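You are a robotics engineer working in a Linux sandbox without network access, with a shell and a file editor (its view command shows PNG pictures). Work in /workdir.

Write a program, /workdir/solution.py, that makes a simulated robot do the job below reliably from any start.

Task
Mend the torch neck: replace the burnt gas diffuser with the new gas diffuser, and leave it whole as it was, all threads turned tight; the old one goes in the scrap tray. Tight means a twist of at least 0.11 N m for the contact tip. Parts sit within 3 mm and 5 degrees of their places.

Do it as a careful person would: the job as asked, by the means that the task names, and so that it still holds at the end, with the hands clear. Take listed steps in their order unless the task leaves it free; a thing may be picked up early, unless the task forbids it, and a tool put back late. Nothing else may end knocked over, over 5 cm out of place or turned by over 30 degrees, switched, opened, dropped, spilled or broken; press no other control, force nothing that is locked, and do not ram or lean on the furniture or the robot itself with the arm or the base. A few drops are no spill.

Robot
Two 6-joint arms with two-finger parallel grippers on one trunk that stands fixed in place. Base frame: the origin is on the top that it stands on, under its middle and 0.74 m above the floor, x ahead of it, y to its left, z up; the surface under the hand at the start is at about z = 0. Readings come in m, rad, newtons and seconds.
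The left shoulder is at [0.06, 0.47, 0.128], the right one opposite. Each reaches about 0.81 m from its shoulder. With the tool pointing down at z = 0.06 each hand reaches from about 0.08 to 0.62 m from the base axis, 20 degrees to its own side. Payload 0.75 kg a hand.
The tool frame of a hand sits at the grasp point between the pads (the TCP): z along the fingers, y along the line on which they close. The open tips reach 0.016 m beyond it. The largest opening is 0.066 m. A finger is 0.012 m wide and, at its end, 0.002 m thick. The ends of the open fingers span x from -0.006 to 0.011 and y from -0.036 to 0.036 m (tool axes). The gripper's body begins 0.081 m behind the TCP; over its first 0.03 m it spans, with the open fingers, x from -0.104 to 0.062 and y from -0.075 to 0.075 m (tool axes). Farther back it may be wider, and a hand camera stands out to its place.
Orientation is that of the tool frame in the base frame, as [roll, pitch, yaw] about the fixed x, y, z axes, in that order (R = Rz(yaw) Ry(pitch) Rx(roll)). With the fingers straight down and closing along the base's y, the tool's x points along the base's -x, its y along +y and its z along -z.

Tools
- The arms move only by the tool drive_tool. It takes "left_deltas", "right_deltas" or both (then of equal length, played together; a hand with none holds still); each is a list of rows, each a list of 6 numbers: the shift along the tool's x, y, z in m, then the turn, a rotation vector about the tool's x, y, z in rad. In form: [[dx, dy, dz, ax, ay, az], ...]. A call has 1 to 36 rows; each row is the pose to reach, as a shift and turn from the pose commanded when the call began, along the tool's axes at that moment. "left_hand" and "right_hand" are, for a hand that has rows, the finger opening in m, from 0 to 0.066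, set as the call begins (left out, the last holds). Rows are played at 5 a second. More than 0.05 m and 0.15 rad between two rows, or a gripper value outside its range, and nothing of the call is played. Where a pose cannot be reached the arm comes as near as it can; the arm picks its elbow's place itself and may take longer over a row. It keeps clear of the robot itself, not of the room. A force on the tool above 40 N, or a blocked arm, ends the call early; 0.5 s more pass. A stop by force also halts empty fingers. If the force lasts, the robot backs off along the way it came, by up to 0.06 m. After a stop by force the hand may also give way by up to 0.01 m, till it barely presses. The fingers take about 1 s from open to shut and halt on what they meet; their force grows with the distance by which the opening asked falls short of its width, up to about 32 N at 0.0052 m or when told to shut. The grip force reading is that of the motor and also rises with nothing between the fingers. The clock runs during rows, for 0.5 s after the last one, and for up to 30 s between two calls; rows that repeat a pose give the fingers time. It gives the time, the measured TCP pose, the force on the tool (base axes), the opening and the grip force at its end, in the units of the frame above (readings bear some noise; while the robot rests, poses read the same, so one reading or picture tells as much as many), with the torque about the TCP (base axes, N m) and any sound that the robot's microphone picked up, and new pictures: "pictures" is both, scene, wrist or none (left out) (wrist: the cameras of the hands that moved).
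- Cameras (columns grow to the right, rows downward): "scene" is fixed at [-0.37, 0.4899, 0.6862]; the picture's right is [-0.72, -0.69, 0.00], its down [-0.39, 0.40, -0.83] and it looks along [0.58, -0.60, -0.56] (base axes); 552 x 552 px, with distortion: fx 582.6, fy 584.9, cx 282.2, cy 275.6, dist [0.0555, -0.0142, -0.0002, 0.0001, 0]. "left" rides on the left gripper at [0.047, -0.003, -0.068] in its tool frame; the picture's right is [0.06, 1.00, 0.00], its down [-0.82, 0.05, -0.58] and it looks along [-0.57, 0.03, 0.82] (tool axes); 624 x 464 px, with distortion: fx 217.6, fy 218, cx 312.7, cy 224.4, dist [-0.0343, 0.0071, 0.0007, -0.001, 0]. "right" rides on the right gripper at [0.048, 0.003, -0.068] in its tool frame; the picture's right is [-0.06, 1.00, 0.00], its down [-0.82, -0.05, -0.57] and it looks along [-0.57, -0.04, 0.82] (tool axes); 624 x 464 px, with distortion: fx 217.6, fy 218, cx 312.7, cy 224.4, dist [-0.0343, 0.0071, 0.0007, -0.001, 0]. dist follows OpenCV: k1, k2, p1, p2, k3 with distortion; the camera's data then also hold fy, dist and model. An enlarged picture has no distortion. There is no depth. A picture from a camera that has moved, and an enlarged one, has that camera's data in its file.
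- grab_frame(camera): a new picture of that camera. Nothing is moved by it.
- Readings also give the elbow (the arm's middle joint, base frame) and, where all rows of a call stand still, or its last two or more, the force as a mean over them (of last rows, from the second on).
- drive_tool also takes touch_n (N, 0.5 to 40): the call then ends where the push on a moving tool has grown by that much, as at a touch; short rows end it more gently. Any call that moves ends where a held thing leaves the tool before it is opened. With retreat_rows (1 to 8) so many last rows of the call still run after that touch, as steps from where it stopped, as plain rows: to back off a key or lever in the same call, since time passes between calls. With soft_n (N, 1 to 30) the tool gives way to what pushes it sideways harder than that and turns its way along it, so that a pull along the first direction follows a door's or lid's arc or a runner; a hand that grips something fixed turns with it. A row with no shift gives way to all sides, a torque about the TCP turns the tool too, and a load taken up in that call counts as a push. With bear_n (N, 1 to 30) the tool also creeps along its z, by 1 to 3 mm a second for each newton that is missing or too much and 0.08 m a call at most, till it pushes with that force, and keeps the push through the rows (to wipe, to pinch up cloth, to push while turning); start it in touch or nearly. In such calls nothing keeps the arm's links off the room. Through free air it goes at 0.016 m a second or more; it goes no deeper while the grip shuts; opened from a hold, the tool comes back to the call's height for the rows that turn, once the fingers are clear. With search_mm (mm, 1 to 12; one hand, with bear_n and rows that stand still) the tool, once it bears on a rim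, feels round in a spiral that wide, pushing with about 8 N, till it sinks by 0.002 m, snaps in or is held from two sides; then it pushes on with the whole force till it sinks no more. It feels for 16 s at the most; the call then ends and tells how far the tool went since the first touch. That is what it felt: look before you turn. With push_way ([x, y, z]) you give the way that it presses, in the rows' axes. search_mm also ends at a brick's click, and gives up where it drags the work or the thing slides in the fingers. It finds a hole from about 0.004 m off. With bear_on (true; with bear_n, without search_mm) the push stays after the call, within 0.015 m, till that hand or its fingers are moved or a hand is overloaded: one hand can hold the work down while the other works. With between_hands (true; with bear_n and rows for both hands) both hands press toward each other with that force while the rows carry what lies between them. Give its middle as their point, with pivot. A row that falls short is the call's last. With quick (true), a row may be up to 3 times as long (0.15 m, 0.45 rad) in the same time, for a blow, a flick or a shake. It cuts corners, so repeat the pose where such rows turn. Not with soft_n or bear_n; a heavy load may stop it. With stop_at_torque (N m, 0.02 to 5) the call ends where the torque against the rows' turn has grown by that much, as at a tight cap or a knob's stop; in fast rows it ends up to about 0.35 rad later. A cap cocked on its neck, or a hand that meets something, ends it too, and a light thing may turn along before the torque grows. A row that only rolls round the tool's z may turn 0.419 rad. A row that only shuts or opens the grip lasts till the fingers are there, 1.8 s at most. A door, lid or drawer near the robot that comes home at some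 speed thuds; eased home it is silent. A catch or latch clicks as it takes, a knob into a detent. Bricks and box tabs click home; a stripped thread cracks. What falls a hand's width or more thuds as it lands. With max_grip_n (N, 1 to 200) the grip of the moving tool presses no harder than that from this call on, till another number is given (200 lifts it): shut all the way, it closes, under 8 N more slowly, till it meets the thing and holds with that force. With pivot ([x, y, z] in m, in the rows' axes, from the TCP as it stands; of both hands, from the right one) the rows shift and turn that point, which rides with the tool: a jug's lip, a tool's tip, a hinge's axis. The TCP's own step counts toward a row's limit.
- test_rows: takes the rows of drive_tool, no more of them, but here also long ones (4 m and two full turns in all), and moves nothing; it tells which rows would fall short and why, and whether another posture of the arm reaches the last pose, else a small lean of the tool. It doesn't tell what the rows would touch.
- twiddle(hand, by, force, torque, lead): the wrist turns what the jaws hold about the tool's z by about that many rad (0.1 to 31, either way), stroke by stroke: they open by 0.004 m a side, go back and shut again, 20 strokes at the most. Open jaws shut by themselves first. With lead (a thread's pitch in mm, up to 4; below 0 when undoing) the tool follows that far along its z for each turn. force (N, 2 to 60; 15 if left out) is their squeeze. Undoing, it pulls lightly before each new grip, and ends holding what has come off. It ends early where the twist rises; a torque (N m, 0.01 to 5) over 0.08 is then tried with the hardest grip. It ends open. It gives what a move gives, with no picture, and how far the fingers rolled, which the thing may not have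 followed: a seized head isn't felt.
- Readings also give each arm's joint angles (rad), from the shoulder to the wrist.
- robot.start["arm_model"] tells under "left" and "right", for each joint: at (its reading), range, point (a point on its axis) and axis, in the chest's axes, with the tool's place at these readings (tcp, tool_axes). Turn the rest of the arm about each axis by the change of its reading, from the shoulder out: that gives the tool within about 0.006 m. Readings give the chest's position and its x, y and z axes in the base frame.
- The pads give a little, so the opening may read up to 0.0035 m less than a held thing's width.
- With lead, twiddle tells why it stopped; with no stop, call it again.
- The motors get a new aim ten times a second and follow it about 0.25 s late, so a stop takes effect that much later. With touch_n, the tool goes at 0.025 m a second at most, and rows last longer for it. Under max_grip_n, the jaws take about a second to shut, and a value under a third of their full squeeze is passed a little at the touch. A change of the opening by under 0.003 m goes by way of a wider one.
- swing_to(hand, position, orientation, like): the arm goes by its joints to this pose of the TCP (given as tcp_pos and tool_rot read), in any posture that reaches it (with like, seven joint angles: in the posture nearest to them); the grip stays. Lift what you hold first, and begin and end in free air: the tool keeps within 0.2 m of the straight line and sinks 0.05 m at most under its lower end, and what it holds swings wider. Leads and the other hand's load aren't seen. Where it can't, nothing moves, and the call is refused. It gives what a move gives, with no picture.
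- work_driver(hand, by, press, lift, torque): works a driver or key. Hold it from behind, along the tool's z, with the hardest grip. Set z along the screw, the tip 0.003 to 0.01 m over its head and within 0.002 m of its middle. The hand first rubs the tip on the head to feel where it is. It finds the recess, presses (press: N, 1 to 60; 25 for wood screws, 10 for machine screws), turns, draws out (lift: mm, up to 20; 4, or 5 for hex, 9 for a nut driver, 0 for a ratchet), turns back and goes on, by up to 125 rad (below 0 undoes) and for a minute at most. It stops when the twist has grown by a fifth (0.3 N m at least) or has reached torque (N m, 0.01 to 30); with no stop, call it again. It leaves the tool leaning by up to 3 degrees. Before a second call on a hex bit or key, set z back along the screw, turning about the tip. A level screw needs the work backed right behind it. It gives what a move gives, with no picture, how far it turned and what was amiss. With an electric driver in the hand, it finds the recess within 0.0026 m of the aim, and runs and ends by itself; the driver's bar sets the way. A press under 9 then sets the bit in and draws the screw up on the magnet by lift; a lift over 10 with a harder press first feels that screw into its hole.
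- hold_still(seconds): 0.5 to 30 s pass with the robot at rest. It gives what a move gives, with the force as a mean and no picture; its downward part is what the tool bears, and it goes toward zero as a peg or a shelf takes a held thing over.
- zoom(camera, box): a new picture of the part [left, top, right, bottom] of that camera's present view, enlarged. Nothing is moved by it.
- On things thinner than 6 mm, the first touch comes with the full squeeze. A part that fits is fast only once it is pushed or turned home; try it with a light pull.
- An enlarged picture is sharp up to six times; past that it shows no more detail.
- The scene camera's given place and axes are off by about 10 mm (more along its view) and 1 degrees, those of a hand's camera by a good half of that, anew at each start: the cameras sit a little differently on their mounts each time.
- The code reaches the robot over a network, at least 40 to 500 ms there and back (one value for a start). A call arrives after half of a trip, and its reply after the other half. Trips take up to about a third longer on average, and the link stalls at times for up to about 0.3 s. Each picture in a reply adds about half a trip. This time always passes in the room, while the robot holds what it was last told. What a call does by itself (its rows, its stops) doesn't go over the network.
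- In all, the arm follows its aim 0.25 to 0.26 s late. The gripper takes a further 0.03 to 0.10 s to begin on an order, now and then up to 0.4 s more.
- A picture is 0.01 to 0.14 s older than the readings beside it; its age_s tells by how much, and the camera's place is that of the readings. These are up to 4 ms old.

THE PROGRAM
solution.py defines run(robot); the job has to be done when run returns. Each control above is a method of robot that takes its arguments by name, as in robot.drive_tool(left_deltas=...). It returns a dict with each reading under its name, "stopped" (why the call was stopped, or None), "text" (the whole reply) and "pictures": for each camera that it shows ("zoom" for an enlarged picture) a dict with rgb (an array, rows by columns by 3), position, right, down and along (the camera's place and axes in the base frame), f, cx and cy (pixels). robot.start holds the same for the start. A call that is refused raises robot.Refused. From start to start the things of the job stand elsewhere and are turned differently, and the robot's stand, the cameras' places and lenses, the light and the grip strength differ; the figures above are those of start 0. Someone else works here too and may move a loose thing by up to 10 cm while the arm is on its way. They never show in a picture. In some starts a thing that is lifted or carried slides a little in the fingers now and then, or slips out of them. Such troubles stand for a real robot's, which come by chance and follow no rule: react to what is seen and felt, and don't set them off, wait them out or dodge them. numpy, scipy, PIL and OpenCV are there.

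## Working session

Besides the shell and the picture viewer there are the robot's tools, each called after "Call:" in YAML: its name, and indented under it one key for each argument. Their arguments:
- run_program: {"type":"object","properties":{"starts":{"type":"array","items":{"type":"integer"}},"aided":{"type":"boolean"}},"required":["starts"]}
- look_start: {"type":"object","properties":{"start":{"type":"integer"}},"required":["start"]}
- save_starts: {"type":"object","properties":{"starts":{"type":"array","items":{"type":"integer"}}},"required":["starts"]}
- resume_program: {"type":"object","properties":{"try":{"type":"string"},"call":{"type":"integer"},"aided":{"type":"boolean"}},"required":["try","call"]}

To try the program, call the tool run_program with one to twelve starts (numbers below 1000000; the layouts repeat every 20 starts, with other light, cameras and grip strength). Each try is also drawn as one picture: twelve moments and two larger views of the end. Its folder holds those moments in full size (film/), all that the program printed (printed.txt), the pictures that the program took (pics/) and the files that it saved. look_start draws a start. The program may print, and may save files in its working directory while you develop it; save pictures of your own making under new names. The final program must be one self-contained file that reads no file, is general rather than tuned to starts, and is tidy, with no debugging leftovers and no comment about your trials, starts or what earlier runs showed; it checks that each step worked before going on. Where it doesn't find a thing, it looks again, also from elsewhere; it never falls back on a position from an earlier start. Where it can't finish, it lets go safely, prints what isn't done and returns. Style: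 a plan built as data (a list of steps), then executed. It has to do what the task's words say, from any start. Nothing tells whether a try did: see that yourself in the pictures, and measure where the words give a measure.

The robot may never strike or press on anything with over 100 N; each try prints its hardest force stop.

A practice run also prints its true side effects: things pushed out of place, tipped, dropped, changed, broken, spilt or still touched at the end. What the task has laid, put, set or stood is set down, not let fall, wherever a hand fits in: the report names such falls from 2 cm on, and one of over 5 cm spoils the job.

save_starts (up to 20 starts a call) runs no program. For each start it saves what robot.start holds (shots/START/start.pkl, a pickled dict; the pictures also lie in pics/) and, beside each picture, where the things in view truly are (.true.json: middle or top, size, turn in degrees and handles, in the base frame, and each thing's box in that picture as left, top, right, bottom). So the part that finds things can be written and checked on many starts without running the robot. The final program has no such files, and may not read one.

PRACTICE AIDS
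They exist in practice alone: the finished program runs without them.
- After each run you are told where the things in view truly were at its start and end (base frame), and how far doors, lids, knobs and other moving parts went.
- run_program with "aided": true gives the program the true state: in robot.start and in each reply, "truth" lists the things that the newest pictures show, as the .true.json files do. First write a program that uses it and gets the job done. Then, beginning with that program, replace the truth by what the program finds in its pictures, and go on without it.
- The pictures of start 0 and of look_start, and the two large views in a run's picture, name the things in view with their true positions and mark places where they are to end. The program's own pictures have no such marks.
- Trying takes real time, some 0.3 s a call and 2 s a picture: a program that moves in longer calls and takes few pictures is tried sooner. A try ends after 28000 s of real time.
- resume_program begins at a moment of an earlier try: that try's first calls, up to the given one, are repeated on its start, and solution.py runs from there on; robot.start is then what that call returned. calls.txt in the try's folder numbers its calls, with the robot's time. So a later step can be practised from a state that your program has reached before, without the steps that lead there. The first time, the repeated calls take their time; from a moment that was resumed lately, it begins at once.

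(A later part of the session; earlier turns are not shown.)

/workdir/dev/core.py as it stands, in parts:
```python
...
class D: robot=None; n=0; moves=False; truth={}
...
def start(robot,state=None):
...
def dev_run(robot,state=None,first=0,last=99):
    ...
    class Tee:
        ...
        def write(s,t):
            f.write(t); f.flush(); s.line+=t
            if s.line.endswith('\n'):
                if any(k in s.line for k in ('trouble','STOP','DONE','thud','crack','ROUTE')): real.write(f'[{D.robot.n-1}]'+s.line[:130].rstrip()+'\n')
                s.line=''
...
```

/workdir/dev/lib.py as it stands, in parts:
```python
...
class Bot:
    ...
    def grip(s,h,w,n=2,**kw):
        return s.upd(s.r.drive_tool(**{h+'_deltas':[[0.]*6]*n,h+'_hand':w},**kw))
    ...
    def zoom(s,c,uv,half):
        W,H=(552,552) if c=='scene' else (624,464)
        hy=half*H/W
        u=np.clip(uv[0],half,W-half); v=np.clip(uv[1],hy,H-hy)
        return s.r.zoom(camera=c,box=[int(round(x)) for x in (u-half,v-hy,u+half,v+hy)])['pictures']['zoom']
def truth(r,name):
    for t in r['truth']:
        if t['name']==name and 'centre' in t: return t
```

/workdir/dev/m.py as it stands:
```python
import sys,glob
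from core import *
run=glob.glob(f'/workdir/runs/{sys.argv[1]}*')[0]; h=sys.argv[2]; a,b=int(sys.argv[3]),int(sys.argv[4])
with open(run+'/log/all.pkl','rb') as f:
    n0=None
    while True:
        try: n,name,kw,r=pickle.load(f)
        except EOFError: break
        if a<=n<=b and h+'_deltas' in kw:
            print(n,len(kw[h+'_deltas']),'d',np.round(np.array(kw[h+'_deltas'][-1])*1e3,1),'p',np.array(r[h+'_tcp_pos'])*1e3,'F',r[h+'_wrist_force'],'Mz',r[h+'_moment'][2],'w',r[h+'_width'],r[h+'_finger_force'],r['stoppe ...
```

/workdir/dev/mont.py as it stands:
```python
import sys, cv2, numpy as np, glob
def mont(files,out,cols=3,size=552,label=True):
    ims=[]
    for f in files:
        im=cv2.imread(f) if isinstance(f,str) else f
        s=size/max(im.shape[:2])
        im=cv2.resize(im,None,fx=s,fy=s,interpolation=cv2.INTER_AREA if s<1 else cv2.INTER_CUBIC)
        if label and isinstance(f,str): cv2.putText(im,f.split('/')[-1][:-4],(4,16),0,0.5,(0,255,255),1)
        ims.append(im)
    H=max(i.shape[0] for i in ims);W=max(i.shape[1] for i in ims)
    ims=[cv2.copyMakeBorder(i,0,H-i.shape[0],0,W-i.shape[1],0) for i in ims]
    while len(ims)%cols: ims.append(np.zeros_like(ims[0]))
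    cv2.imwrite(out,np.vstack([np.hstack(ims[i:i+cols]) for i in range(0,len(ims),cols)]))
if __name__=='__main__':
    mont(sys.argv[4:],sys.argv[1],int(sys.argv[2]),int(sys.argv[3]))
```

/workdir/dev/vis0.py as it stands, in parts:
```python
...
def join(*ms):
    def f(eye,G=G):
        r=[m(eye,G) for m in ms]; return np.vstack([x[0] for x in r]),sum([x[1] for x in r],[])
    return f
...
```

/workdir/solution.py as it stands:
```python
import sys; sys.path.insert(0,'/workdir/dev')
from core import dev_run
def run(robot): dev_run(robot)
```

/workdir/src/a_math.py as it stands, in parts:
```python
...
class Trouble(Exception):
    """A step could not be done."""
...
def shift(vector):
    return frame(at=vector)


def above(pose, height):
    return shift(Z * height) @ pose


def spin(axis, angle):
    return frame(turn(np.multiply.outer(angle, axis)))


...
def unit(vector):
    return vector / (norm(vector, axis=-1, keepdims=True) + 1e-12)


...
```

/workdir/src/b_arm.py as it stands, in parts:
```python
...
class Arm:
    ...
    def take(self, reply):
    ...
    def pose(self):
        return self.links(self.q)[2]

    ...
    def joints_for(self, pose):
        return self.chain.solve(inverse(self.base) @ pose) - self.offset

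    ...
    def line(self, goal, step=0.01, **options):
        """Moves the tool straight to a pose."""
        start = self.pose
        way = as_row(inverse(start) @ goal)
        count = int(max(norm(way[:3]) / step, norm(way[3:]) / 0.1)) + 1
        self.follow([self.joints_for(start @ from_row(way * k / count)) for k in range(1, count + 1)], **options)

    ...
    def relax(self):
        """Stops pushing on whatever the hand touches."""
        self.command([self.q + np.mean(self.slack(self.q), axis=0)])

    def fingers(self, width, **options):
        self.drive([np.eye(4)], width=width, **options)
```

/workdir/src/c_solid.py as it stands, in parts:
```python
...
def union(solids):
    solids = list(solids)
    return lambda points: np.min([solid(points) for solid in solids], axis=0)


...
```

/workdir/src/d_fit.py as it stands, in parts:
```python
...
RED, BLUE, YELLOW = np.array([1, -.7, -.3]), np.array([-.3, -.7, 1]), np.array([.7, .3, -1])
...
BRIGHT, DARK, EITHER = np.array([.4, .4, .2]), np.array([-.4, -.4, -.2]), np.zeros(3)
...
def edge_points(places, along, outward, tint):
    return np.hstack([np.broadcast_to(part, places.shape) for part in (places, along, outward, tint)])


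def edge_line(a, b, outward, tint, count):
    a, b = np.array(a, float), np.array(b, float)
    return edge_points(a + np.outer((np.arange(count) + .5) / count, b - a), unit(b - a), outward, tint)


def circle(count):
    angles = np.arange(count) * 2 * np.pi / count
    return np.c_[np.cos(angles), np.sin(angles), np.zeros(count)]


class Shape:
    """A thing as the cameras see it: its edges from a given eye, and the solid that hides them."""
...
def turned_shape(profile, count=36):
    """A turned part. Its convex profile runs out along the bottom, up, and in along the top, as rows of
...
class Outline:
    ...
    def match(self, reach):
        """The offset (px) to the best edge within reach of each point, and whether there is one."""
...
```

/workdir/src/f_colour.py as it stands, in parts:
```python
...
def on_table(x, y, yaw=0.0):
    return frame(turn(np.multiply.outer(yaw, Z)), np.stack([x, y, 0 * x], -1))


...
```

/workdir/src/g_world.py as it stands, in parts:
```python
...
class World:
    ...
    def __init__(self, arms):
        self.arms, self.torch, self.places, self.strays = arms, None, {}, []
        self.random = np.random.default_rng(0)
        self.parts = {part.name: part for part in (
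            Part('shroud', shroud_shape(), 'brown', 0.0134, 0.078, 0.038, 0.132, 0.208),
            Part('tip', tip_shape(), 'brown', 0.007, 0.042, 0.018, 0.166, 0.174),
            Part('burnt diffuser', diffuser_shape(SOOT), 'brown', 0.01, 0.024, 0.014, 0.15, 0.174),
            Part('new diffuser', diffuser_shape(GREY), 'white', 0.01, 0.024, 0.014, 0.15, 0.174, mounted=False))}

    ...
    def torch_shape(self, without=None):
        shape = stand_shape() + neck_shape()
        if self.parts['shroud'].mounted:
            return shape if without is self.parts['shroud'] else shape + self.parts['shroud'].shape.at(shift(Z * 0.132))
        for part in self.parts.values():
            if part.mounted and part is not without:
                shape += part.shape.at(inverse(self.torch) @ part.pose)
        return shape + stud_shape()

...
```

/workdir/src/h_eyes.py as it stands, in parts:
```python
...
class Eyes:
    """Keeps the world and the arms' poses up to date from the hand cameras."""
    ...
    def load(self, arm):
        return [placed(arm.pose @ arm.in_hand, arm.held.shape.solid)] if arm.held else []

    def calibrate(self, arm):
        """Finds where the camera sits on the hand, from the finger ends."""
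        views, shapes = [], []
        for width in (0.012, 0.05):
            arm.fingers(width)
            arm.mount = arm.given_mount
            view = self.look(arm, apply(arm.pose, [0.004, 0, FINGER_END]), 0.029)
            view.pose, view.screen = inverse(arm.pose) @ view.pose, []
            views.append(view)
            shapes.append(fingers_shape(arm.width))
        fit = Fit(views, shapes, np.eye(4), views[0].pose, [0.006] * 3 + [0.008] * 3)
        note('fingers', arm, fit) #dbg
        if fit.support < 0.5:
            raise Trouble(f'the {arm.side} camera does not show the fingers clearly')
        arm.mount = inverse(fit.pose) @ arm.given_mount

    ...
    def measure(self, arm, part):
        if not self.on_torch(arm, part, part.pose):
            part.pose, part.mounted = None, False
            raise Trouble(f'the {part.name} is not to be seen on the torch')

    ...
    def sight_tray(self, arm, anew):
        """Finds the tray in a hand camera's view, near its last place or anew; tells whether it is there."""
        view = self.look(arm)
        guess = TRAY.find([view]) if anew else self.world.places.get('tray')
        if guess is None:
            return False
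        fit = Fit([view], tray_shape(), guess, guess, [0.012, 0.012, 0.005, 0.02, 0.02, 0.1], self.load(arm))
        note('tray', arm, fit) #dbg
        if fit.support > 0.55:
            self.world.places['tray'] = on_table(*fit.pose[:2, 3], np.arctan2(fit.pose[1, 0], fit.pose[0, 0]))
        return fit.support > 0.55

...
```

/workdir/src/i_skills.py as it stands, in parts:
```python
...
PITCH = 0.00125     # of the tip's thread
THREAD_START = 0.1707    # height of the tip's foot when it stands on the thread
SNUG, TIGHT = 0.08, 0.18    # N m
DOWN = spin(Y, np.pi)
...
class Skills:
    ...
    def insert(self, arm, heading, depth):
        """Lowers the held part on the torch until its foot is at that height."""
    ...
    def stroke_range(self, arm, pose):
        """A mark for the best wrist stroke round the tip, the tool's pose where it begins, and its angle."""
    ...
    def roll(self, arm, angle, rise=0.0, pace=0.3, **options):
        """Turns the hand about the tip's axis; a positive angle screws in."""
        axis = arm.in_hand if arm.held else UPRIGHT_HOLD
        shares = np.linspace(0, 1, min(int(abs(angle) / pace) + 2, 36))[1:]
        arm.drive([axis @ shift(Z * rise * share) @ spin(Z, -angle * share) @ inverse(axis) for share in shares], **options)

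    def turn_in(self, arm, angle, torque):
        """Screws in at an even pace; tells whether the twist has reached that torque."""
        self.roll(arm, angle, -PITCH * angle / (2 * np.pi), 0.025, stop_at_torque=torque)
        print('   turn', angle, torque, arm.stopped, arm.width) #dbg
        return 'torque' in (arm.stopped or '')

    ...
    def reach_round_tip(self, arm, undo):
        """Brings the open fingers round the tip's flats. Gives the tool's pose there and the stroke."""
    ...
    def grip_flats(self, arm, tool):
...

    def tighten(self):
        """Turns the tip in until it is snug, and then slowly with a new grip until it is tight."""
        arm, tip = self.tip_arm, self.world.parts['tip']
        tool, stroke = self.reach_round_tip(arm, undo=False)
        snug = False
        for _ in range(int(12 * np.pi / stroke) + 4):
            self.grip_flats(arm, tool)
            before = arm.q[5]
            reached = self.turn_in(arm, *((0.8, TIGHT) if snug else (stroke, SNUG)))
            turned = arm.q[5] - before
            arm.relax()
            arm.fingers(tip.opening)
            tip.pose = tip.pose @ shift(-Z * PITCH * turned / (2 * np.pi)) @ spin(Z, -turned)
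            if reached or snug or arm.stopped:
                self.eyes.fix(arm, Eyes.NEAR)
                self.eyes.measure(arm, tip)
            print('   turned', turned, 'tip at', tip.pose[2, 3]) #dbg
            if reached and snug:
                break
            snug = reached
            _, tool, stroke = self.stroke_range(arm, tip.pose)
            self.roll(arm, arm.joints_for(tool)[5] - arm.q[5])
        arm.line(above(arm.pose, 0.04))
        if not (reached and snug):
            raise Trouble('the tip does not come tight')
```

```bash
cd /workdir; cat > dev/build.py <<'EOF'
import glob,re
text=''.join(open(f).read() for f in sorted(glob.glob('/workdir/src/[a-z]_*.py')))
text='\n'.join(l for l in text.split('\n') if not l.endswith('#dbg'))
open('/workdir/final.py','w').write(text); compile(text,'final','exec'); print(len(text.split('\n')),'lines, longest',max(map(len,text.split('\n'))))
EOF
cat > dev/stats.py <<'EOF'
import sys,glob,re,collections,numpy as np
S=collections.defaultdict(list); slides=[]
for pat in sys.argv[1:]:
  for run in sorted(glob.glob(f'/workdir/runs/{pat}*')):
    try: L=open(run+'/dbg.txt').read().split('\n')
    except: L=open(run+'/printed.txt').read().split('\n')
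    step='?'
    for l in L:
        if l.startswith('=='): step=l.split()[1]
        m=re.match(r'\s+\[(\d+)\] (.*?) ?([lr]?) sup ([\d.]+)/(\d+) x (.*)',l)
        if m:
            tag=m[2]+(step if m[2] in('grip','fix') else ''); x=np.array(m[6].split(),float); S[tag].append((float(m[4]),int(m[5]),run[14:]+':'+m[1]))
            if m[2]=='grip' and (abs(x[2])>2.5 or abs(x[4])>4): slides.append(f'{run[14:].replace("_start","/")}:{m[1]} s{step} z{x[2]} a{x[4]}')
for k,v in sorted(S.items()):
    s=sorted(v); print(f'{k:24s} n={len(v):3d} med {np.median([a[0] for a in v]):.2f} mincount {min(a[1] for a in v):3d} low',' '.join(f'{a[0]:.2f}({a[2].replace("_start","/")})' for a in s[:3]))
print('; '.join(slides))
EOF
python dev/stats.py 042 043 044
```

```text
fingers                  n= 40 med 0.81 mincount 164 low 0.56(044/14:6) 0.67(042/4:6) 0.69(043/6:11)
fix1                     n= 40 med 0.88 mincount 142 low 0.74(044/14:26) 0.79(043/6:28) 0.79(044/14:29)
fix3                     n= 80 med 0.80 mincount 173 low 0.64(042/3:114) 0.65(044/8:134) 0.66(042/4:112)
fix4                     n= 40 med 0.80 mincount 232 low 0.73(043/12:130) 0.73(044/8:142) 0.74(043/12:127)
fix5                     n= 80 med 0.82 mincount  64 low 0.64(044/14:194) 0.65(042/5:227) 0.67(044/13:188)
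fix6                     n=154 med 0.68 mincount 130 low 0.47(043/6:205) 0.48(044/15:254) 0.49(043/6:216)
fix7                     n= 78 med 0.79 mincount  27 low 0.41(044/13:307) 0.43(044/14:306) 0.47(043/9:336)
grip1                    n= 40 med 0.86 mincount 114 low 0.76(044/16:36) 0.79(043/7:34) 0.79(044/14:33)
grip2                    n=  8 med 0.86 mincount  81 low 0.73(044/16:71) 0.75(044/16:68) 0.80(043/7:66)
grip3                    n= 26 med 0.78 mincount  89 low 0.50(043/8:131) 0.51(043/1:124) 0.51(043/1:124)
grip4                    n= 43 med 0.78 mincount  74 low 0.61(043/7:162) 0.62(043/1:142) 0.63(043/10:137)
grip5                    n= 81 med 0.85 mincount  77 low 0.73(044/14:167) 0.74(043/1:176) 0.76(044/17:186)
grip6                    n= 58 med 0.80 mincount  88 low 0.68(043/6:215) 0.68(044/8:223) 0.69(044/8:228)
grip7                    n= 78 med 0.85 mincount 101 low 0.67(044/16:343) 0.77(042/4:304) 0.77(043/6:307)
grip8                    n=  7 med 0.70 mincount  65 low 0.23(044/14:354) 0.60(044/14:354) 0.69(042/4:389)
on torch new diffuser    n= 19 med 0.85 mincount  87 low 0.68(043/9:225) 0.70(044/13:189) 0.71(044/19:234)
on torch shroud          n= 19 med 0.92 mincount  91 low 0.82(044/14:333) 0.88(043/6:334) 0.88(043/11:348)
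on torch tip             n= 78 med 0.84 mincount  88 low 0.78(043/10:236) 0.79(044/8:316) 0.79(042/4:227)
sight burnt diffuser     n= 37 med 0.88 mincount   0 low 0.00(042/4:148) 0.00(042/4:358) 0.00(042/4:154)
sight new diffuser       n= 85 med 0.88 mincount   0 low 0.00(043/12:161) 0.00(043/12:18) 0.00(043/12:159)
sight shroud             n= 59 med 0.91 mincount  95 low 0.33(043/6:45) 0.66(043/11:58) 0.78(044/16:339)
sight tip                n=  1 med 0.88 mincount 116 low 0.88(043/8:200)
torch                    n= 78 med 0.83 mincount   0 low 0.00(044/13:16) 0.00(042/5:16) 0.00(044/13:16)
tray                     n= 43 med 0.99 mincount  35 low 0.52(044/13:129) 0.70(042/5:166) 0.89(043/6:126)
042/0:137 s4 z-3.2 a-0.1; 042/3:35 s1 z2.7 a-0.7; 042/3:169 s5 z-4.7 a-0.6; 042/4:304 s7 z5.7 a-0.0; 042/5:162 s4 z3.6 a-0.8; 042/5:250 s6 z-4.4 a-0.4; 043/11:40 s1 z-9.6 a-0.1; 043/11:307 s7 z2.9 a0.4; 043/12:215 s6 z-3.5 a1.5; 043/7:330 s7 z-3.7 a-0.3; 044/14:354 s8 z3.4 a23.0; 044/15:141 s4 z2.7 a0.1; 044/15:238 s6 z-3.2 a1.7; 044/16:182 s4 z3.1 a-0.3; 044/17:314 s7 z4.1 a0.4; 044/18:336 s7 z-3.5 a-0.1; 044/19:134 s3 z3.9 a-0.3
```

```bash
cd /workdir; cp -r src src_bak1; cat > src/e_parts.py <<'EOF'


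# ---------------------------------------------------------------- the things of the job
# The torch's frame lies on the table under its upright end, with y toward its foot plate.
# A part's frame lies at its foot, with z along its axis.

FINGER_END = 0.016


def stand_shape():
    middle, half = np.array([0, 0.055, 0]), np.array([0.04, 0.0597, 0])

    def edges(eye):
        rows = []
        for out in (X, -X, Y, -Y):
            centre, run = middle + out * half, 0.95 * np.cross(Z, out) * half
            centre = centre + Z * (0 if (eye - centre) @ out > 0 else 0.0077)
            rows.append(edge_line(centre - run, centre + run, out, BLUE, 14))
        for x, y in ((1, 1), (1, -1), (-1, 1), (-1, -1)):
            bolt = middle + [0.03 * x, 0.0478 * y, 0.009]
            rows.append(edge_points(bolt + 0.0064 * circle(10), np.cross(Z, circle(10)), circle(10), STEEL))
        return np.vstack(rows)
    return Shape(edges, union([box(shift([0, 0.05, 0.047]) @ spin(X, np.pi / 4), [0.025, 0.022, 0.018]),
                               rod([0, 0, 0.1], [0, 0.068, 0.028], 0.013), rod([0, 0, 0.1], [0, 0, 0.12], 0.011)]))


def neck_shape():
    collar = [(0, 116.1, None, None), (12.35, 116.1, DARK, None), (13.35, 117.1, DARK, None),
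              (13.35, 131, DARK, None), (12.35, 132, None, None), (0, 132, None, None)]
    body = [(0, 132, None, None), (10.75, 132, YELLOW, None), (10.75, 148.5, YELLOW, None),
            (9.25, 150, YELLOW, None), (0, 150, None, None)]
    return turned_shape(collar) + turned_shape(body)


def stud_shape():
    return turned_shape([(0, 145, None, None), (5.75, 145, YELLOW, None), (5.75, 172.4, YELLOW, None),
                         (5.15, 173, YELLOW, None), (4.38, 173, BRIGHT, None), (3.88, 172.4, BRIGHT, BRIGHT),
                         (3.88, 165, None, None)])


def diffuser_shape(tint):
    return turned_shape([(6.5, 0.58, None, None), (7.08, 0, tint, None), (9.4, 0, tint, None), (9.98, 0.58, tint, DARK),
                         (9.98, 23.42, tint, DARK), (9.4, 24, tint, None), (7.08, 24, BRIGHT, None),
                         (6.5, 23.42, BRIGHT, BRIGHT), (6.5, 0.58, None, None)])


def shroud_shape():
    return turned_shape([(10.6, 0, RED, None), (13.48, 0, RED, EITHER), (13.48, 3.74, YELLOW, RED),
                         (13.48, 15.53, RED, -RED), (13.48, 55.65, RED, None), (10.45, 78, RED, DARK),
                         (8.36, 78, BRIGHT, BRIGHT), (8.36, 60, None, None)])


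def tip_shape():
    cone = turned_shape([(0, 28, None, None), (6, 28, EITHER, None), (3.47, 42, RED, EITHER), (0, 42, None, None)], 24)
    stub = turned_shape([(0, 0, RED, None), (3.2, 0, RED, EITHER), (3.2, 8, None, None), (0, 8, None, None)], 12)
    corners, flats = circle(6) * 0.007 / np.cos(np.pi / 6), circle(12)[1::2]
    low, high = 0.008 * Z, 0.028 * Z

    def edges(eye):
        rows = [np.zeros((0, 12))]
        facing = np.sum(unit(eye - corners - high) * flats, 1)
        for k, (a, b, flat) in enumerate(zip(corners, np.roll(corners, -1, 0), flats)):
            if facing[k] > 0.05:
                rows.append(edge_line(a + low, b + low, -Z, EITHER, 5))
            if facing[k] > 0.05 or eye[2] > high[2]:
                rows.append(edge_line(a + high, b + high, flat + Z, EITHER if facing[k] > 0 else RED, 5))
            if max(facing[k], facing[k - 1]) > 0.05:
                out, tint = (np.cross(Z, a), EITHER) if min(facing[k], facing[k - 1]) > 0 else (a, RED)
                rows.append(edge_line(a + low, a + high, out, tint, 7))
        return np.vstack(rows)

    def solid(points):
        return np.maximum((points @ flats.T).max(-1) - 0.007, np.abs(points[..., 2] - 0.018) - 0.01)
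    return Shape(edges, solid) + cone + stub


def wire_shape(rows):
    """Edges that are the same from every side and hide nothing."""
    return Shape(lambda eye: np.vstack(rows), lambda points: np.ones(points.shape[:-1]))


def tray_shape():
    half, rows = np.array([0.065, 0.05, 0]), []
    for out in (X, -X, Y, -Y):
        centre, run = out * half + 0.03 * Z, np.cross(Z, out) * (half - 0.02)
        rows.append(edge_line(centre - run, centre + run, out, RED, 16))
    return wire_shape(rows)


def fingers_shape(width):
    rows = []
    for side in (1, -1):
        front, back, outer, back_root, outer_root = [1, side, 1] * (Y * (width / 2 - 0.000085) + 1e-3 * np.array(
            [(9, 0, 16), (-1, 0, 16.04), (9, 1.6, 16), (-7.91, 1.92, -3.96), (12.87, 10.75, -4)]))
        rows += [edge_line(front, back, -side * Y, DARK, 12), edge_line(front, outer, X + Z, DARK, 3),
                 edge_line(back, back_root, -side * Y, DARK, 16), edge_line(outer, outer_root, side * Y, DARK, 16)]
    return wire_shape(rows)
EOF
sed -i 's/^GREY, SOOT = .*/GREY, SOOT, STEEL = np.array([.9, -.8, .4]), np.array([-.25, -.1, -.65]), np.array([.8, .4, -.4])/' src/d_fit.py
sed -i "s/^LEAFLET = .*/LEAFLET = Panel('white', shift([0, -0.0225, 0.133]) @ spin(X, 1.064), (0.21, 0.1515), 0.02)/" src/f_colour.py
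python - <<'EOF'
import glob,numpy as np
def ns(d):
    n={}
    for f in sorted(glob.glob(d+'/[a-f]_*.py')): exec(open(f).read(),n)
    return n
A,B=ns('/workdir/src'),ns('/workdir/src_bak1'); eye=np.array([.05,.03,.3]); P=np.random.rand(50,3)*.04-[.02,.02,0]
for k,a in (('stand_shape',()),('neck_shape',()),('stud_shape',()),('diffuser_shape',(A['GREY'],)),('shroud_shape',()),('tip_shape',()),('tray_shape',()),('fingers_shape',(0.03,))):
    x,y=A[k](*a),B[k](*a); print(k,np.abs(x.edges(eye)-y.edges(eye)).max().round(8),np.abs(x.solid(P)-y.solid(P)).max().round(8))
EOF
python dev/build.py; cp solution.py dev/devsol.py; cp final.py solution.py; cd dev; python m.py 044_start14 left 347 356 | cut -c1-150; sed -n '/== 8/,$p' ../runs/044_start14/dbg.txt | cut -c1-100
```

```text
stand_shape 0.0 0.0
neck_shape 0.0 0.0
stud_shape 0.0 0.0
diffuser_shape 0.0 0.0
shroud_shape 0.0 0.0
tip_shape 0.0 0.0
tray_shape 0.0 0.0
fingers_shape 0.0 0.0
1652 lines, longest 131
347 36 d [  77.1 -134.9 -250.  -140.5  272.6 -800.4] p [243.1 107.6 275. ] F [9.5, -13.9, 8.2] Mz -0.04 w 0.0184 33.1  
348 36 d [ 125.1   56.6   56.6 -357.6  -50.3 -946.9] p [188.2 216.5 192. ] F [6.4, -11.5, 5.0] Mz 0.02 w 0.0184 33.0  
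349 19 d [   5.9   65.9   42.3  -67.9 -160.2 -455.8] p [173.2 282.2 152.6] F [4.5, -10.5, 3.1] Mz 0.07 w 0.0184 33.4  
351 8 d [ 29.3   2.7  71.2 -37.6 -23.4  -6.7] p [169.1 279.2  80.6] F [-1.9, -1.3, 5.7] Mz 0.07 w 0.0184 32.7  
353 3 d [  7.    2.3  13.1  -0.9  -2.8 -13. ] p [166.8 279.8  66.1] F [-0.7, -1.4, 6.8] Mz 0.02 w 0.0184 32.7  
355 4 d [ 10.4   1.9  25.4 -13.  -40.7  -3.6] p [164.5 280.7  38.5] F [1.5, -2.9, 5.3] Mz 0.13 w 0.0184 32.8  
356 2 d [ 1.1 -0.5  2.9  1.1 -1.7  6. ] p [164.4 279.4  35. ] F [-0.1, -2.2, 5.9] Mz 0.14 w 0.0184 32.9  
== 8 see the burnt diffuser into the scrap tray (call 333, cpu 22)
  [339] sight burnt diffuser l sup 0.81/101 x 0.2 1.3 0.4 -0.5 0.7 -0.0
  [341] sight burnt diffuser l sup 0.80/102 x -0.2 0.8 -0.1 -0.0 0.0 0.0
  [346] grip l sup 0.87/86 x 0.4 0.9 1.0 0.0 -0.1 0.0
  [350] tray l sup 0.98/48 x 0.5 5.4 3.9 -0.2 0.4 0.5
  [352] tray l sup 0.91/55 x 2.3 2.0 3.1 -0.8 0.3 0.4
  [354] grip l sup 0.60/80 x -0.4 -1.1 -0.2 -0.4 2.3 -0.0
  [354] grip l sup 0.23/65 x -4.4 -0.2 3.4 -0.1 23.0 0.0
  [365] sight burnt diffuser l sup 0.90/104 x 0.7 -0.4 0.4 -0.4 -1.0 0.0
== 9 take the hands clear (call 366, cpu 24)
DONE 369 cpu 24
```

Call:
run_program:
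  starts: [102,105]

```text
start 102: the program ran to its end; ended at 676 s after 346 calls; force stops 1, the hardest at 40 N; side effects: none; picture: runs/045_start102/film.png
truly, at the start (base frame, m): gas diffuser middle [0.118, -0.215, 0.012], turned 131.0 degrees; contact tip middle [0.29, -0.01, 0.187], turned -90.0 degrees; gas shroud middle [0.29, -0.01, 0.171], turned -90.0 degrees; scrap tray top [0.254, 0.243, 0.004], turned -106.0 degrees; scrap tray middle [0.254, 0.243, 0.015], turned -106.0 degrees; tip block middle [0.357, -0.241, 0.01], turned -83.0 degrees; clipboard middle [0.57, -0.45, 0.009], turned -86.0 degrees; leaflet middle [0.544, -0.068, 0.133], turned -88.0 degrees
truly, at the end (base frame, m): gas diffuser middle [0.291, -0.011, 0.162], turned 159.0 degrees; contact tip middle [0.29, -0.01, 0.187], turned 139.0 degrees; gas shroud middle [0.29, -0.01, 0.171], turned -90.0 degrees; burnt gas diffuser middle [0.266, 0.237, 0.016], turned -47.0 degrees; scrap tray top [0.255, 0.241, 0.004], turned -106.0 degrees; scrap tray middle [0.255, 0.241, 0.015], turned -106.0 degrees; tip block middle [0.357, -0.241, 0.01], turned -83.0 degrees; clipboard middle [0.57, -0.45, 0.009], turned -86.0 degrees
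look the table over
take the shroud off and stand it aside
get the new diffuser within reach
unscrew the contact tip
take the burnt diffuser off
put the new diffuser on
screw the contact tip in tight
put the shroud on
see the burnt diffuser into the scrap tray
take the hands clear
Done: the torch neck is whole with its new diffuser, and the burnt one is in the scrap tray.

start 105: the program ran to its end; ended at 669 s after 364 calls; force stops 0; side effects: none; picture: runs/045_start105/film.png
truly, at the start (base frame, m): gas diffuser middle [0.019, -0.242, 0.012], turned -170.0 degrees; gas shroud middle [0.09, -0.06, 0.171], turned -90.0 degrees; scrap tray top [0.052, 0.17, 0.004], turned -98.0 degrees; tip block middle [0.064, -0.341, 0.01], turned -96.0 degrees; clipboard middle [0.37, -0.5, 0.009], turned -86.0 degrees
truly, at the end (base frame, m): gas diffuser middle [0.09, -0.06, 0.162], turned 167.0 degrees; contact tip middle [0.09, -0.06, 0.187], turned 140.0 degrees; gas shroud middle [0.09, -0.06, 0.171], turned -105.0 degrees; burnt gas diffuser middle [0.048, 0.173, 0.016], turned -8.0 degrees; scrap tray top [0.052, 0.169, 0.004], turned -98.0 degrees; tip block middle [0.064, -0.341, 0.01], turned -96.0 degrees; clipboard middle [0.37, -0.5, 0.009], turned -86.0 degrees; scrap tray middle [0.052, 0.169, 0.015], turned -98.0 degrees; leaflet middle [0.326, 0.033, 0.133], turned -104.0 degrees
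look the table over
take the shroud off and stand it aside
get the new diffuser within reach
unscrew the contact tip
take the burnt diffuser off
put the new diffuser on
screw the contact tip in tight
put the shroud on
see the burnt diffuser into the scrap tray
take the hands clear
Done: the torch neck is whole with its new diffuser, and the burnt one is in the scrap tray.
```

```bash
cd /workdir; cp final.py good1.py; python -c "
import pickle;print(pickle.load(open('/workdir/runs/044_start15/p7.pkl','rb'))['call'])" ; grep -E "turn" runs/044_start15/dbg.txt | tail -4 | cut -c1-80
cat > solution.py <<'EOF'
import sys; sys.path.insert(0,'/workdir/dev')
from core import *
def run(robot):
    J=start(robot,'/workdir/runs/044_start15/p7.pkl'); A=J.tip_arm; s=A.side
    tool,stroke=J.reach_round_tip(A,undo=False)
    def mz():
        r=D.robot.hold_still(seconds=1); return r[s+'_moment'][2]
    free=[]
    for k in range(4): J.roll(A,0.03); free.append(mz())
    J.roll(A,-0.12); print('free',free)
    J.grip_flats(A,tool); q0=A.q[5]; out=[]
    for k in range(14):
        J.roll(A,0.02); m=mz(); r=D.robot.zoom(camera=s,box=[260,150,364,228]); t=truth(r,'contact tip')
        out.append(f"{np.degrees(A.q[5]-q0):.1f}:{m:.2f}:{t and t['yaw']}:{A.width*1e3:.1f}")
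    print(A.squeeze,' '.join(out))
EOF
```

```text
323
   turn 4.1887902047863905 0.08 stopped in row 24 (right hand): the torque grew 
   turned 2.804026850368905 tip at 0.16556144914410076
   turn 0.8 0.18 stopped in row 5 (right hand): the torque grew by the amount as
   turned 0.09348282808818231 tip at 0.16541909127290394
```

Call:
resume_program:
  try: "044_start15"
  call: 323
  aided: true

```text
start 15: the program ran to its end; ended at 646 s after 64 calls; force stops 0; side effects: tn tip is still touched; picture: runs/046_start15/film.png
truly, at the start (base frame, m): gas diffuser middle [0.187, -0.093, 0.012], turned -108.0 degrees; contact tip middle [0.24, -0.06, 0.187], turned -90.0 degrees; gas shroud middle [0.24, -0.06, 0.171], turned -90.0 degrees; scrap tray top [0.231, 0.16, 0.004], turned -120.0 degrees; clipboard middle [0.52, -0.5, 0.009], turned -86.0 degrees; tip block middle [0.09, -0.238, 0.01], turned -114.0 degrees; scrap tray middle [0.231, 0.16, 0.015], turned -120.0 degrees
truly, at the end (base frame, m): gas diffuser middle [0.24, -0.061, 0.162], turned -172.0 degrees; contact tip middle [0.24, -0.06, 0.187], turned 129.0 degrees; gas shroud middle [0.055, 0.179, 0.039], turned 161.0 degrees; burnt gas diffuser middle [0.23, 0.16, 0.016], turned -46.0 degrees; scrap tray top [0.232, 0.159, 0.004], turned -120.0 degrees; leaflet middle [0.447, 0.066, 0.133], turned -85.0 degrees; scrap tray middle [0.232, 0.159, 0.015], turned -120.0 degrees; tip block middle [0.09, -0.238, 0.01], turned -114.0 degrees
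  [327] fix r sup 0.73/670 x -0.1 -0.4 -0.2 -0.4 0.2 0.2
  [328] on torch tip r sup 0.88/107 x -0.1 -0.2 -0.1 0.0 0.0 0.3
  [330] fix r sup 0.74/281 x -0.4 -0.0 -0.2 -0.1 0.4 -0.2
  [332] fix r sup 0.71/275 x -0.1 -0.2 0.3 0.0 0.1 -0.1
free [0.03, 0.05, 0.05, 0.0]
32.8 0.4:0.08:139.0:12.7 1.3:0.13:138.0:12.7 2.0:0.15:138.0:12.7 3.2:0.12:137.0:12.7 4.1:0.13:136.0:12.7 5.4:0.14:135.0:12.7 6.4:0.17:134.0:12.7 7.7:0.21:134.0:12.7 8.6:0.19:133.0:12.7 9.9:0.24:132.0:12.7 10.9:0.22:131.0:13.0 11.9:0.25:130.0:13.0 13.4:0.25:130.0:13.0 14.5:0.26:129.0:13.0
```

```bash
cd /workdir; cat > solution.py <<'EOF'
import sys; sys.path.insert(0,'/workdir/dev')
from core import *
import core
def run(robot):
    core.print=lambda *a,**k: None
    weak=robot.start['right_width']<0.015
    J=start(robot,'/workdir/runs/034_start2/s11.pkl' if weak else '/workdir/runs/044_start15/p7.pkl'); A=J.tip_arm or J.arms[1]; s=A.side
    def mz():
        v=[]
        for k in range(4): A.take(D.robot.hold_still(seconds=0.5)); v.append(A.moment@A.read[:3,2])
        return np.mean(v)
    def yaw():
        t=truth(D.robot.zoom(camera=s,box=[260,150,364,228]),'contact tip'); return t and t['yaw']
    if weak:
        A.held=None; J.tip_arm=A; tip=J.world.parts['tip']; tip.mounted=True
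        across=(A.pose@UPRIGHT_HOLD)[:3,0]; tip.pose=above(on_table(*J.world.torch[:2,3],np.arctan2(across[1],across[0])),0.1665)
        A.relax(); A.fingers(0.032); A.line(above(A.pose,0.035))
    tool,stroke=J.reach_round_tip(A,undo=False)
    J.roll(A,0.06); f1=mz(); J.roll(A,-0.06); print('free %.3f %.3f'%(f1,mz()))
    J.grip_flats(A,tool)
    if weak: J.turn_in(A,stroke,0.06)
    q0=A.q[5]; out=[]
    for k in range(18):
        J.roll(A,0.05); m=mz()
        out.append(f"{np.degrees(A.q[5]-q0):.0f}:{m:.3f}:{yaw()}:{A.width*1e3:.1f}")
    print(A.squeeze,A.sounds,' '.join(out))
EOF
```

```text
(no output)
```

Call:
resume_program:
  try: "044_start15"
  call: 323
  aided: true

```text
start 15: the program ran to its end; ended at 703 s after 129 calls; force stops 0; side effects: tn tip is still touched; picture: runs/047_start15/film.png
truly, at the start (base frame, m): gas diffuser middle [0.187, -0.093, 0.012], turned -108.0 degrees; contact tip middle [0.24, -0.06, 0.187], turned -90.0 degrees; gas shroud middle [0.24, -0.06, 0.171], turned -90.0 degrees; scrap tray top [0.231, 0.16, 0.004], turned -120.0 degrees; clipboard middle [0.52, -0.5, 0.009], turned -86.0 degrees; tip block middle [0.09, -0.238, 0.01], turned -114.0 degrees; scrap tray middle [0.231, 0.16, 0.015], turned -120.0 degrees
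truly, at the end (base frame, m): gas diffuser middle [0.24, -0.061, 0.162], turned -172.0 degrees; contact tip middle [0.24, -0.06, 0.187], turned 125.0 degrees; gas shroud middle [0.055, 0.179, 0.039], turned 161.0 degrees; burnt gas diffuser middle [0.23, 0.16, 0.016], turned -46.0 degrees; scrap tray top [0.232, 0.159, 0.004], turned -120.0 degrees; leaflet middle [0.447, 0.066, 0.133], turned -85.0 degrees; scrap tray middle [0.232, 0.159, 0.015], turned -120.0 degrees; tip block middle [0.09, -0.238, 0.01], turned -114.0 degrees
free -0.026 0.025
33.0  2:-0.109:138.0:12.7 5:-0.160:136.0:12.7 8:-0.164:134.0:12.7 11:-0.200:132.0:13.0 14:-0.230:131.0:13.0 17:-0.236:129.0:13.0 19:-0.223:128.0:13.3 22:-0.249:127.0:13.5 25:-0.237:127.0:13.8 28:-0.230:126.0:13.8 31:-0.235:125.0:14.0 34:-0.222:125.0:14.3 37:-0.182:125.0:14.3 40:-0.195:125.0:14.3 43:-0.206:125.0:14.6 45:-0.131:125.0:14.6 48:-0.124:125.0:14.6 51:-0.103:125.0:14.3
```

Call:
resume_program:
  try: "034_start2"
  call: 268
  aided: true

```text
start 2: the program ran to its end; ended at 679 s after 135 calls; force stops 0; side effects: tn tip is still touched; picture: runs/048_start2/film.png
truly, at the start (base frame, m): gas diffuser middle [0.118, -0.215, 0.012], turned 131.0 degrees; contact tip middle [0.29, -0.01, 0.187], turned -90.0 degrees; gas shroud middle [0.29, -0.01, 0.171], turned -90.0 degrees; scrap tray top [0.254, 0.243, 0.004], turned -106.0 degrees; scrap tray middle [0.254, 0.243, 0.015], turned -106.0 degrees; tip block middle [0.357, -0.241, 0.01], turned -83.0 degrees; clipboard middle [0.57, -0.45, 0.009], turned -86.0 degrees
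truly, at the end (base frame, m): gas diffuser middle [0.29, -0.011, 0.162], turned 141.0 degrees; contact tip middle [0.29, -0.01, 0.187], turned 130.0 degrees; gas shroud middle [0.205, -0.18, 0.039], turned -103.0 degrees; burnt gas diffuser middle [0.253, 0.245, 0.016], turned -46.0 degrees; scrap tray top [0.255, 0.242, 0.004], turned -106.0 degrees; scrap tray middle [0.255, 0.242, 0.015], turned -106.0 degrees; leaflet middle [0.544, -0.068, 0.133], turned -88.0 degrees; tip block middle [0.357, -0.241, 0.01], turned -83.0 degrees
free -0.050 0.041
19.4  2:-0.094:141.0:12.8 4:-0.081:139.0:13.0 8:-0.126:138.0:13.0 10:-0.132:137.0:13.0 13:-0.122:136.0:13.4 16:-0.146:135.0:13.7 19:-0.143:134.0:13.7 22:-0.144:134.0:13.9 25:-0.165:133.0:14.1 27:-0.172:132.0:14.1 30:-0.187:132.0:14.3 33:-0.195:131.0:14.3 36:-0.100:131.0:14.1 39:-0.144:131.0:14.1 42:-0.126:131.0:13.9 45:-0.083:131.0:13.7 48:-0.122:130.0:13.4 50:-0.093:130.0:13.2
```

```bash
cd /workdir; python - <<'EOF'
p='/workdir/src/b_arm.py'; s=open(p).read()
s+='''
    def twist(self):
        """The mean torque (N m) with which the resting wrist turns about the tool's z, friction included."""
        readings = []
        for _ in range(4):
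            self.take(self.robot.hold_still(seconds=0.5))
            readings.append(-self.moment @ self.read[:3, 2])
        return np.mean(readings)
'''
open(p,'w').write(s)
p='/workdir/src/i_skills.py'; s=open(p).read()
s=s.replace("SNUG, TIGHT = 0.08, 0.18    # N m","SNUG, TIGHT, AMPLE = 0.08, 0.12, 0.18    # N m: the tip is seated; is surely tight; needs no more")
a=s.index("    def tighten(self):")
s=s[:a]+'''    def pull_tight(self, arm, friction):
        """Turns on in small steps until the twist is ample or the fingers ride over the tip's corners.
        Gives the greatest twist."""
        twists = [0.0]
        while len(twists) < 14 and twists[-1] < AMPLE:
            self.roll(arm, 0.05)
            twists.append(arm.twist() - friction)
        print('   twists', np.round(twists, 3), 'friction', round(friction, 3), arm.squeeze) #dbg
        return max(twists)

    def tighten(self):
        """Turns the tip in by whole strokes until it is snug, and then pulls it tight with a new grip."""
        arm, tip = self.tip_arm, self.world.parts['tip']
        tool, stroke = self.reach_round_tip(arm, undo=False)
        friction, twists, snug = 0.0, [], False
        for angle in (0.06, -0.06):
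            self.roll(arm, angle)
            friction += np.sign(angle) * arm.twist() / 2
        for _ in range(int(12 * np.pi / stroke) + 4):
            self.grip_flats(arm, tool)
            before = arm.q[5]
            if snug:
                twists.append(self.pull_tight(arm, friction))
                snug = twists[-1] > SNUG
                before += 0.3 * snug * (twists[-1] < AMPLE)     # what the fingers have slipped
            else:
                snug = self.turn_in(arm, stroke, SNUG)
            turned, stopped = arm.q[5] - before, arm.stopped
            arm.relax()
            arm.fingers(tip.opening)
            tip.pose = tip.pose @ shift(-Z * PITCH * turned / (2 * np.pi)) @ spin(Z, -turned)
            if snug or stopped:
                self.eyes.fix(arm, Eyes.NEAR)
                self.eyes.measure(arm, tip)
            print('   turned', turned, 'tip at', tip.pose[2, 3]) #dbg
            if max(twists, default=0) >= AMPLE or sum(twist > TIGHT for twist in twists) > 1:
                break
            _, tool, stroke = self.stroke_range(arm, tip.pose)
            self.roll(arm, arm.joints_for(tool)[5] - arm.q[5])
        arm.line(above(arm.pose, 0.04))
        if max(twists, default=0) < TIGHT:
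            raise Trouble('the tip does not come tight')
'''
open(p,'w').write(s)
p='/workdir/dev/core.py'; s=open(p).read()
s=s.replace("'thud','crack','ROUTE'","'thud','crack','ROUTE','twists'").replace("s.line[:130]","s.line[:150]")
open(p,'w').write(s)
EOF
cp dev/devsol.py solution.py; cd dev; python -c "import core"
```

```text
(no output)
```

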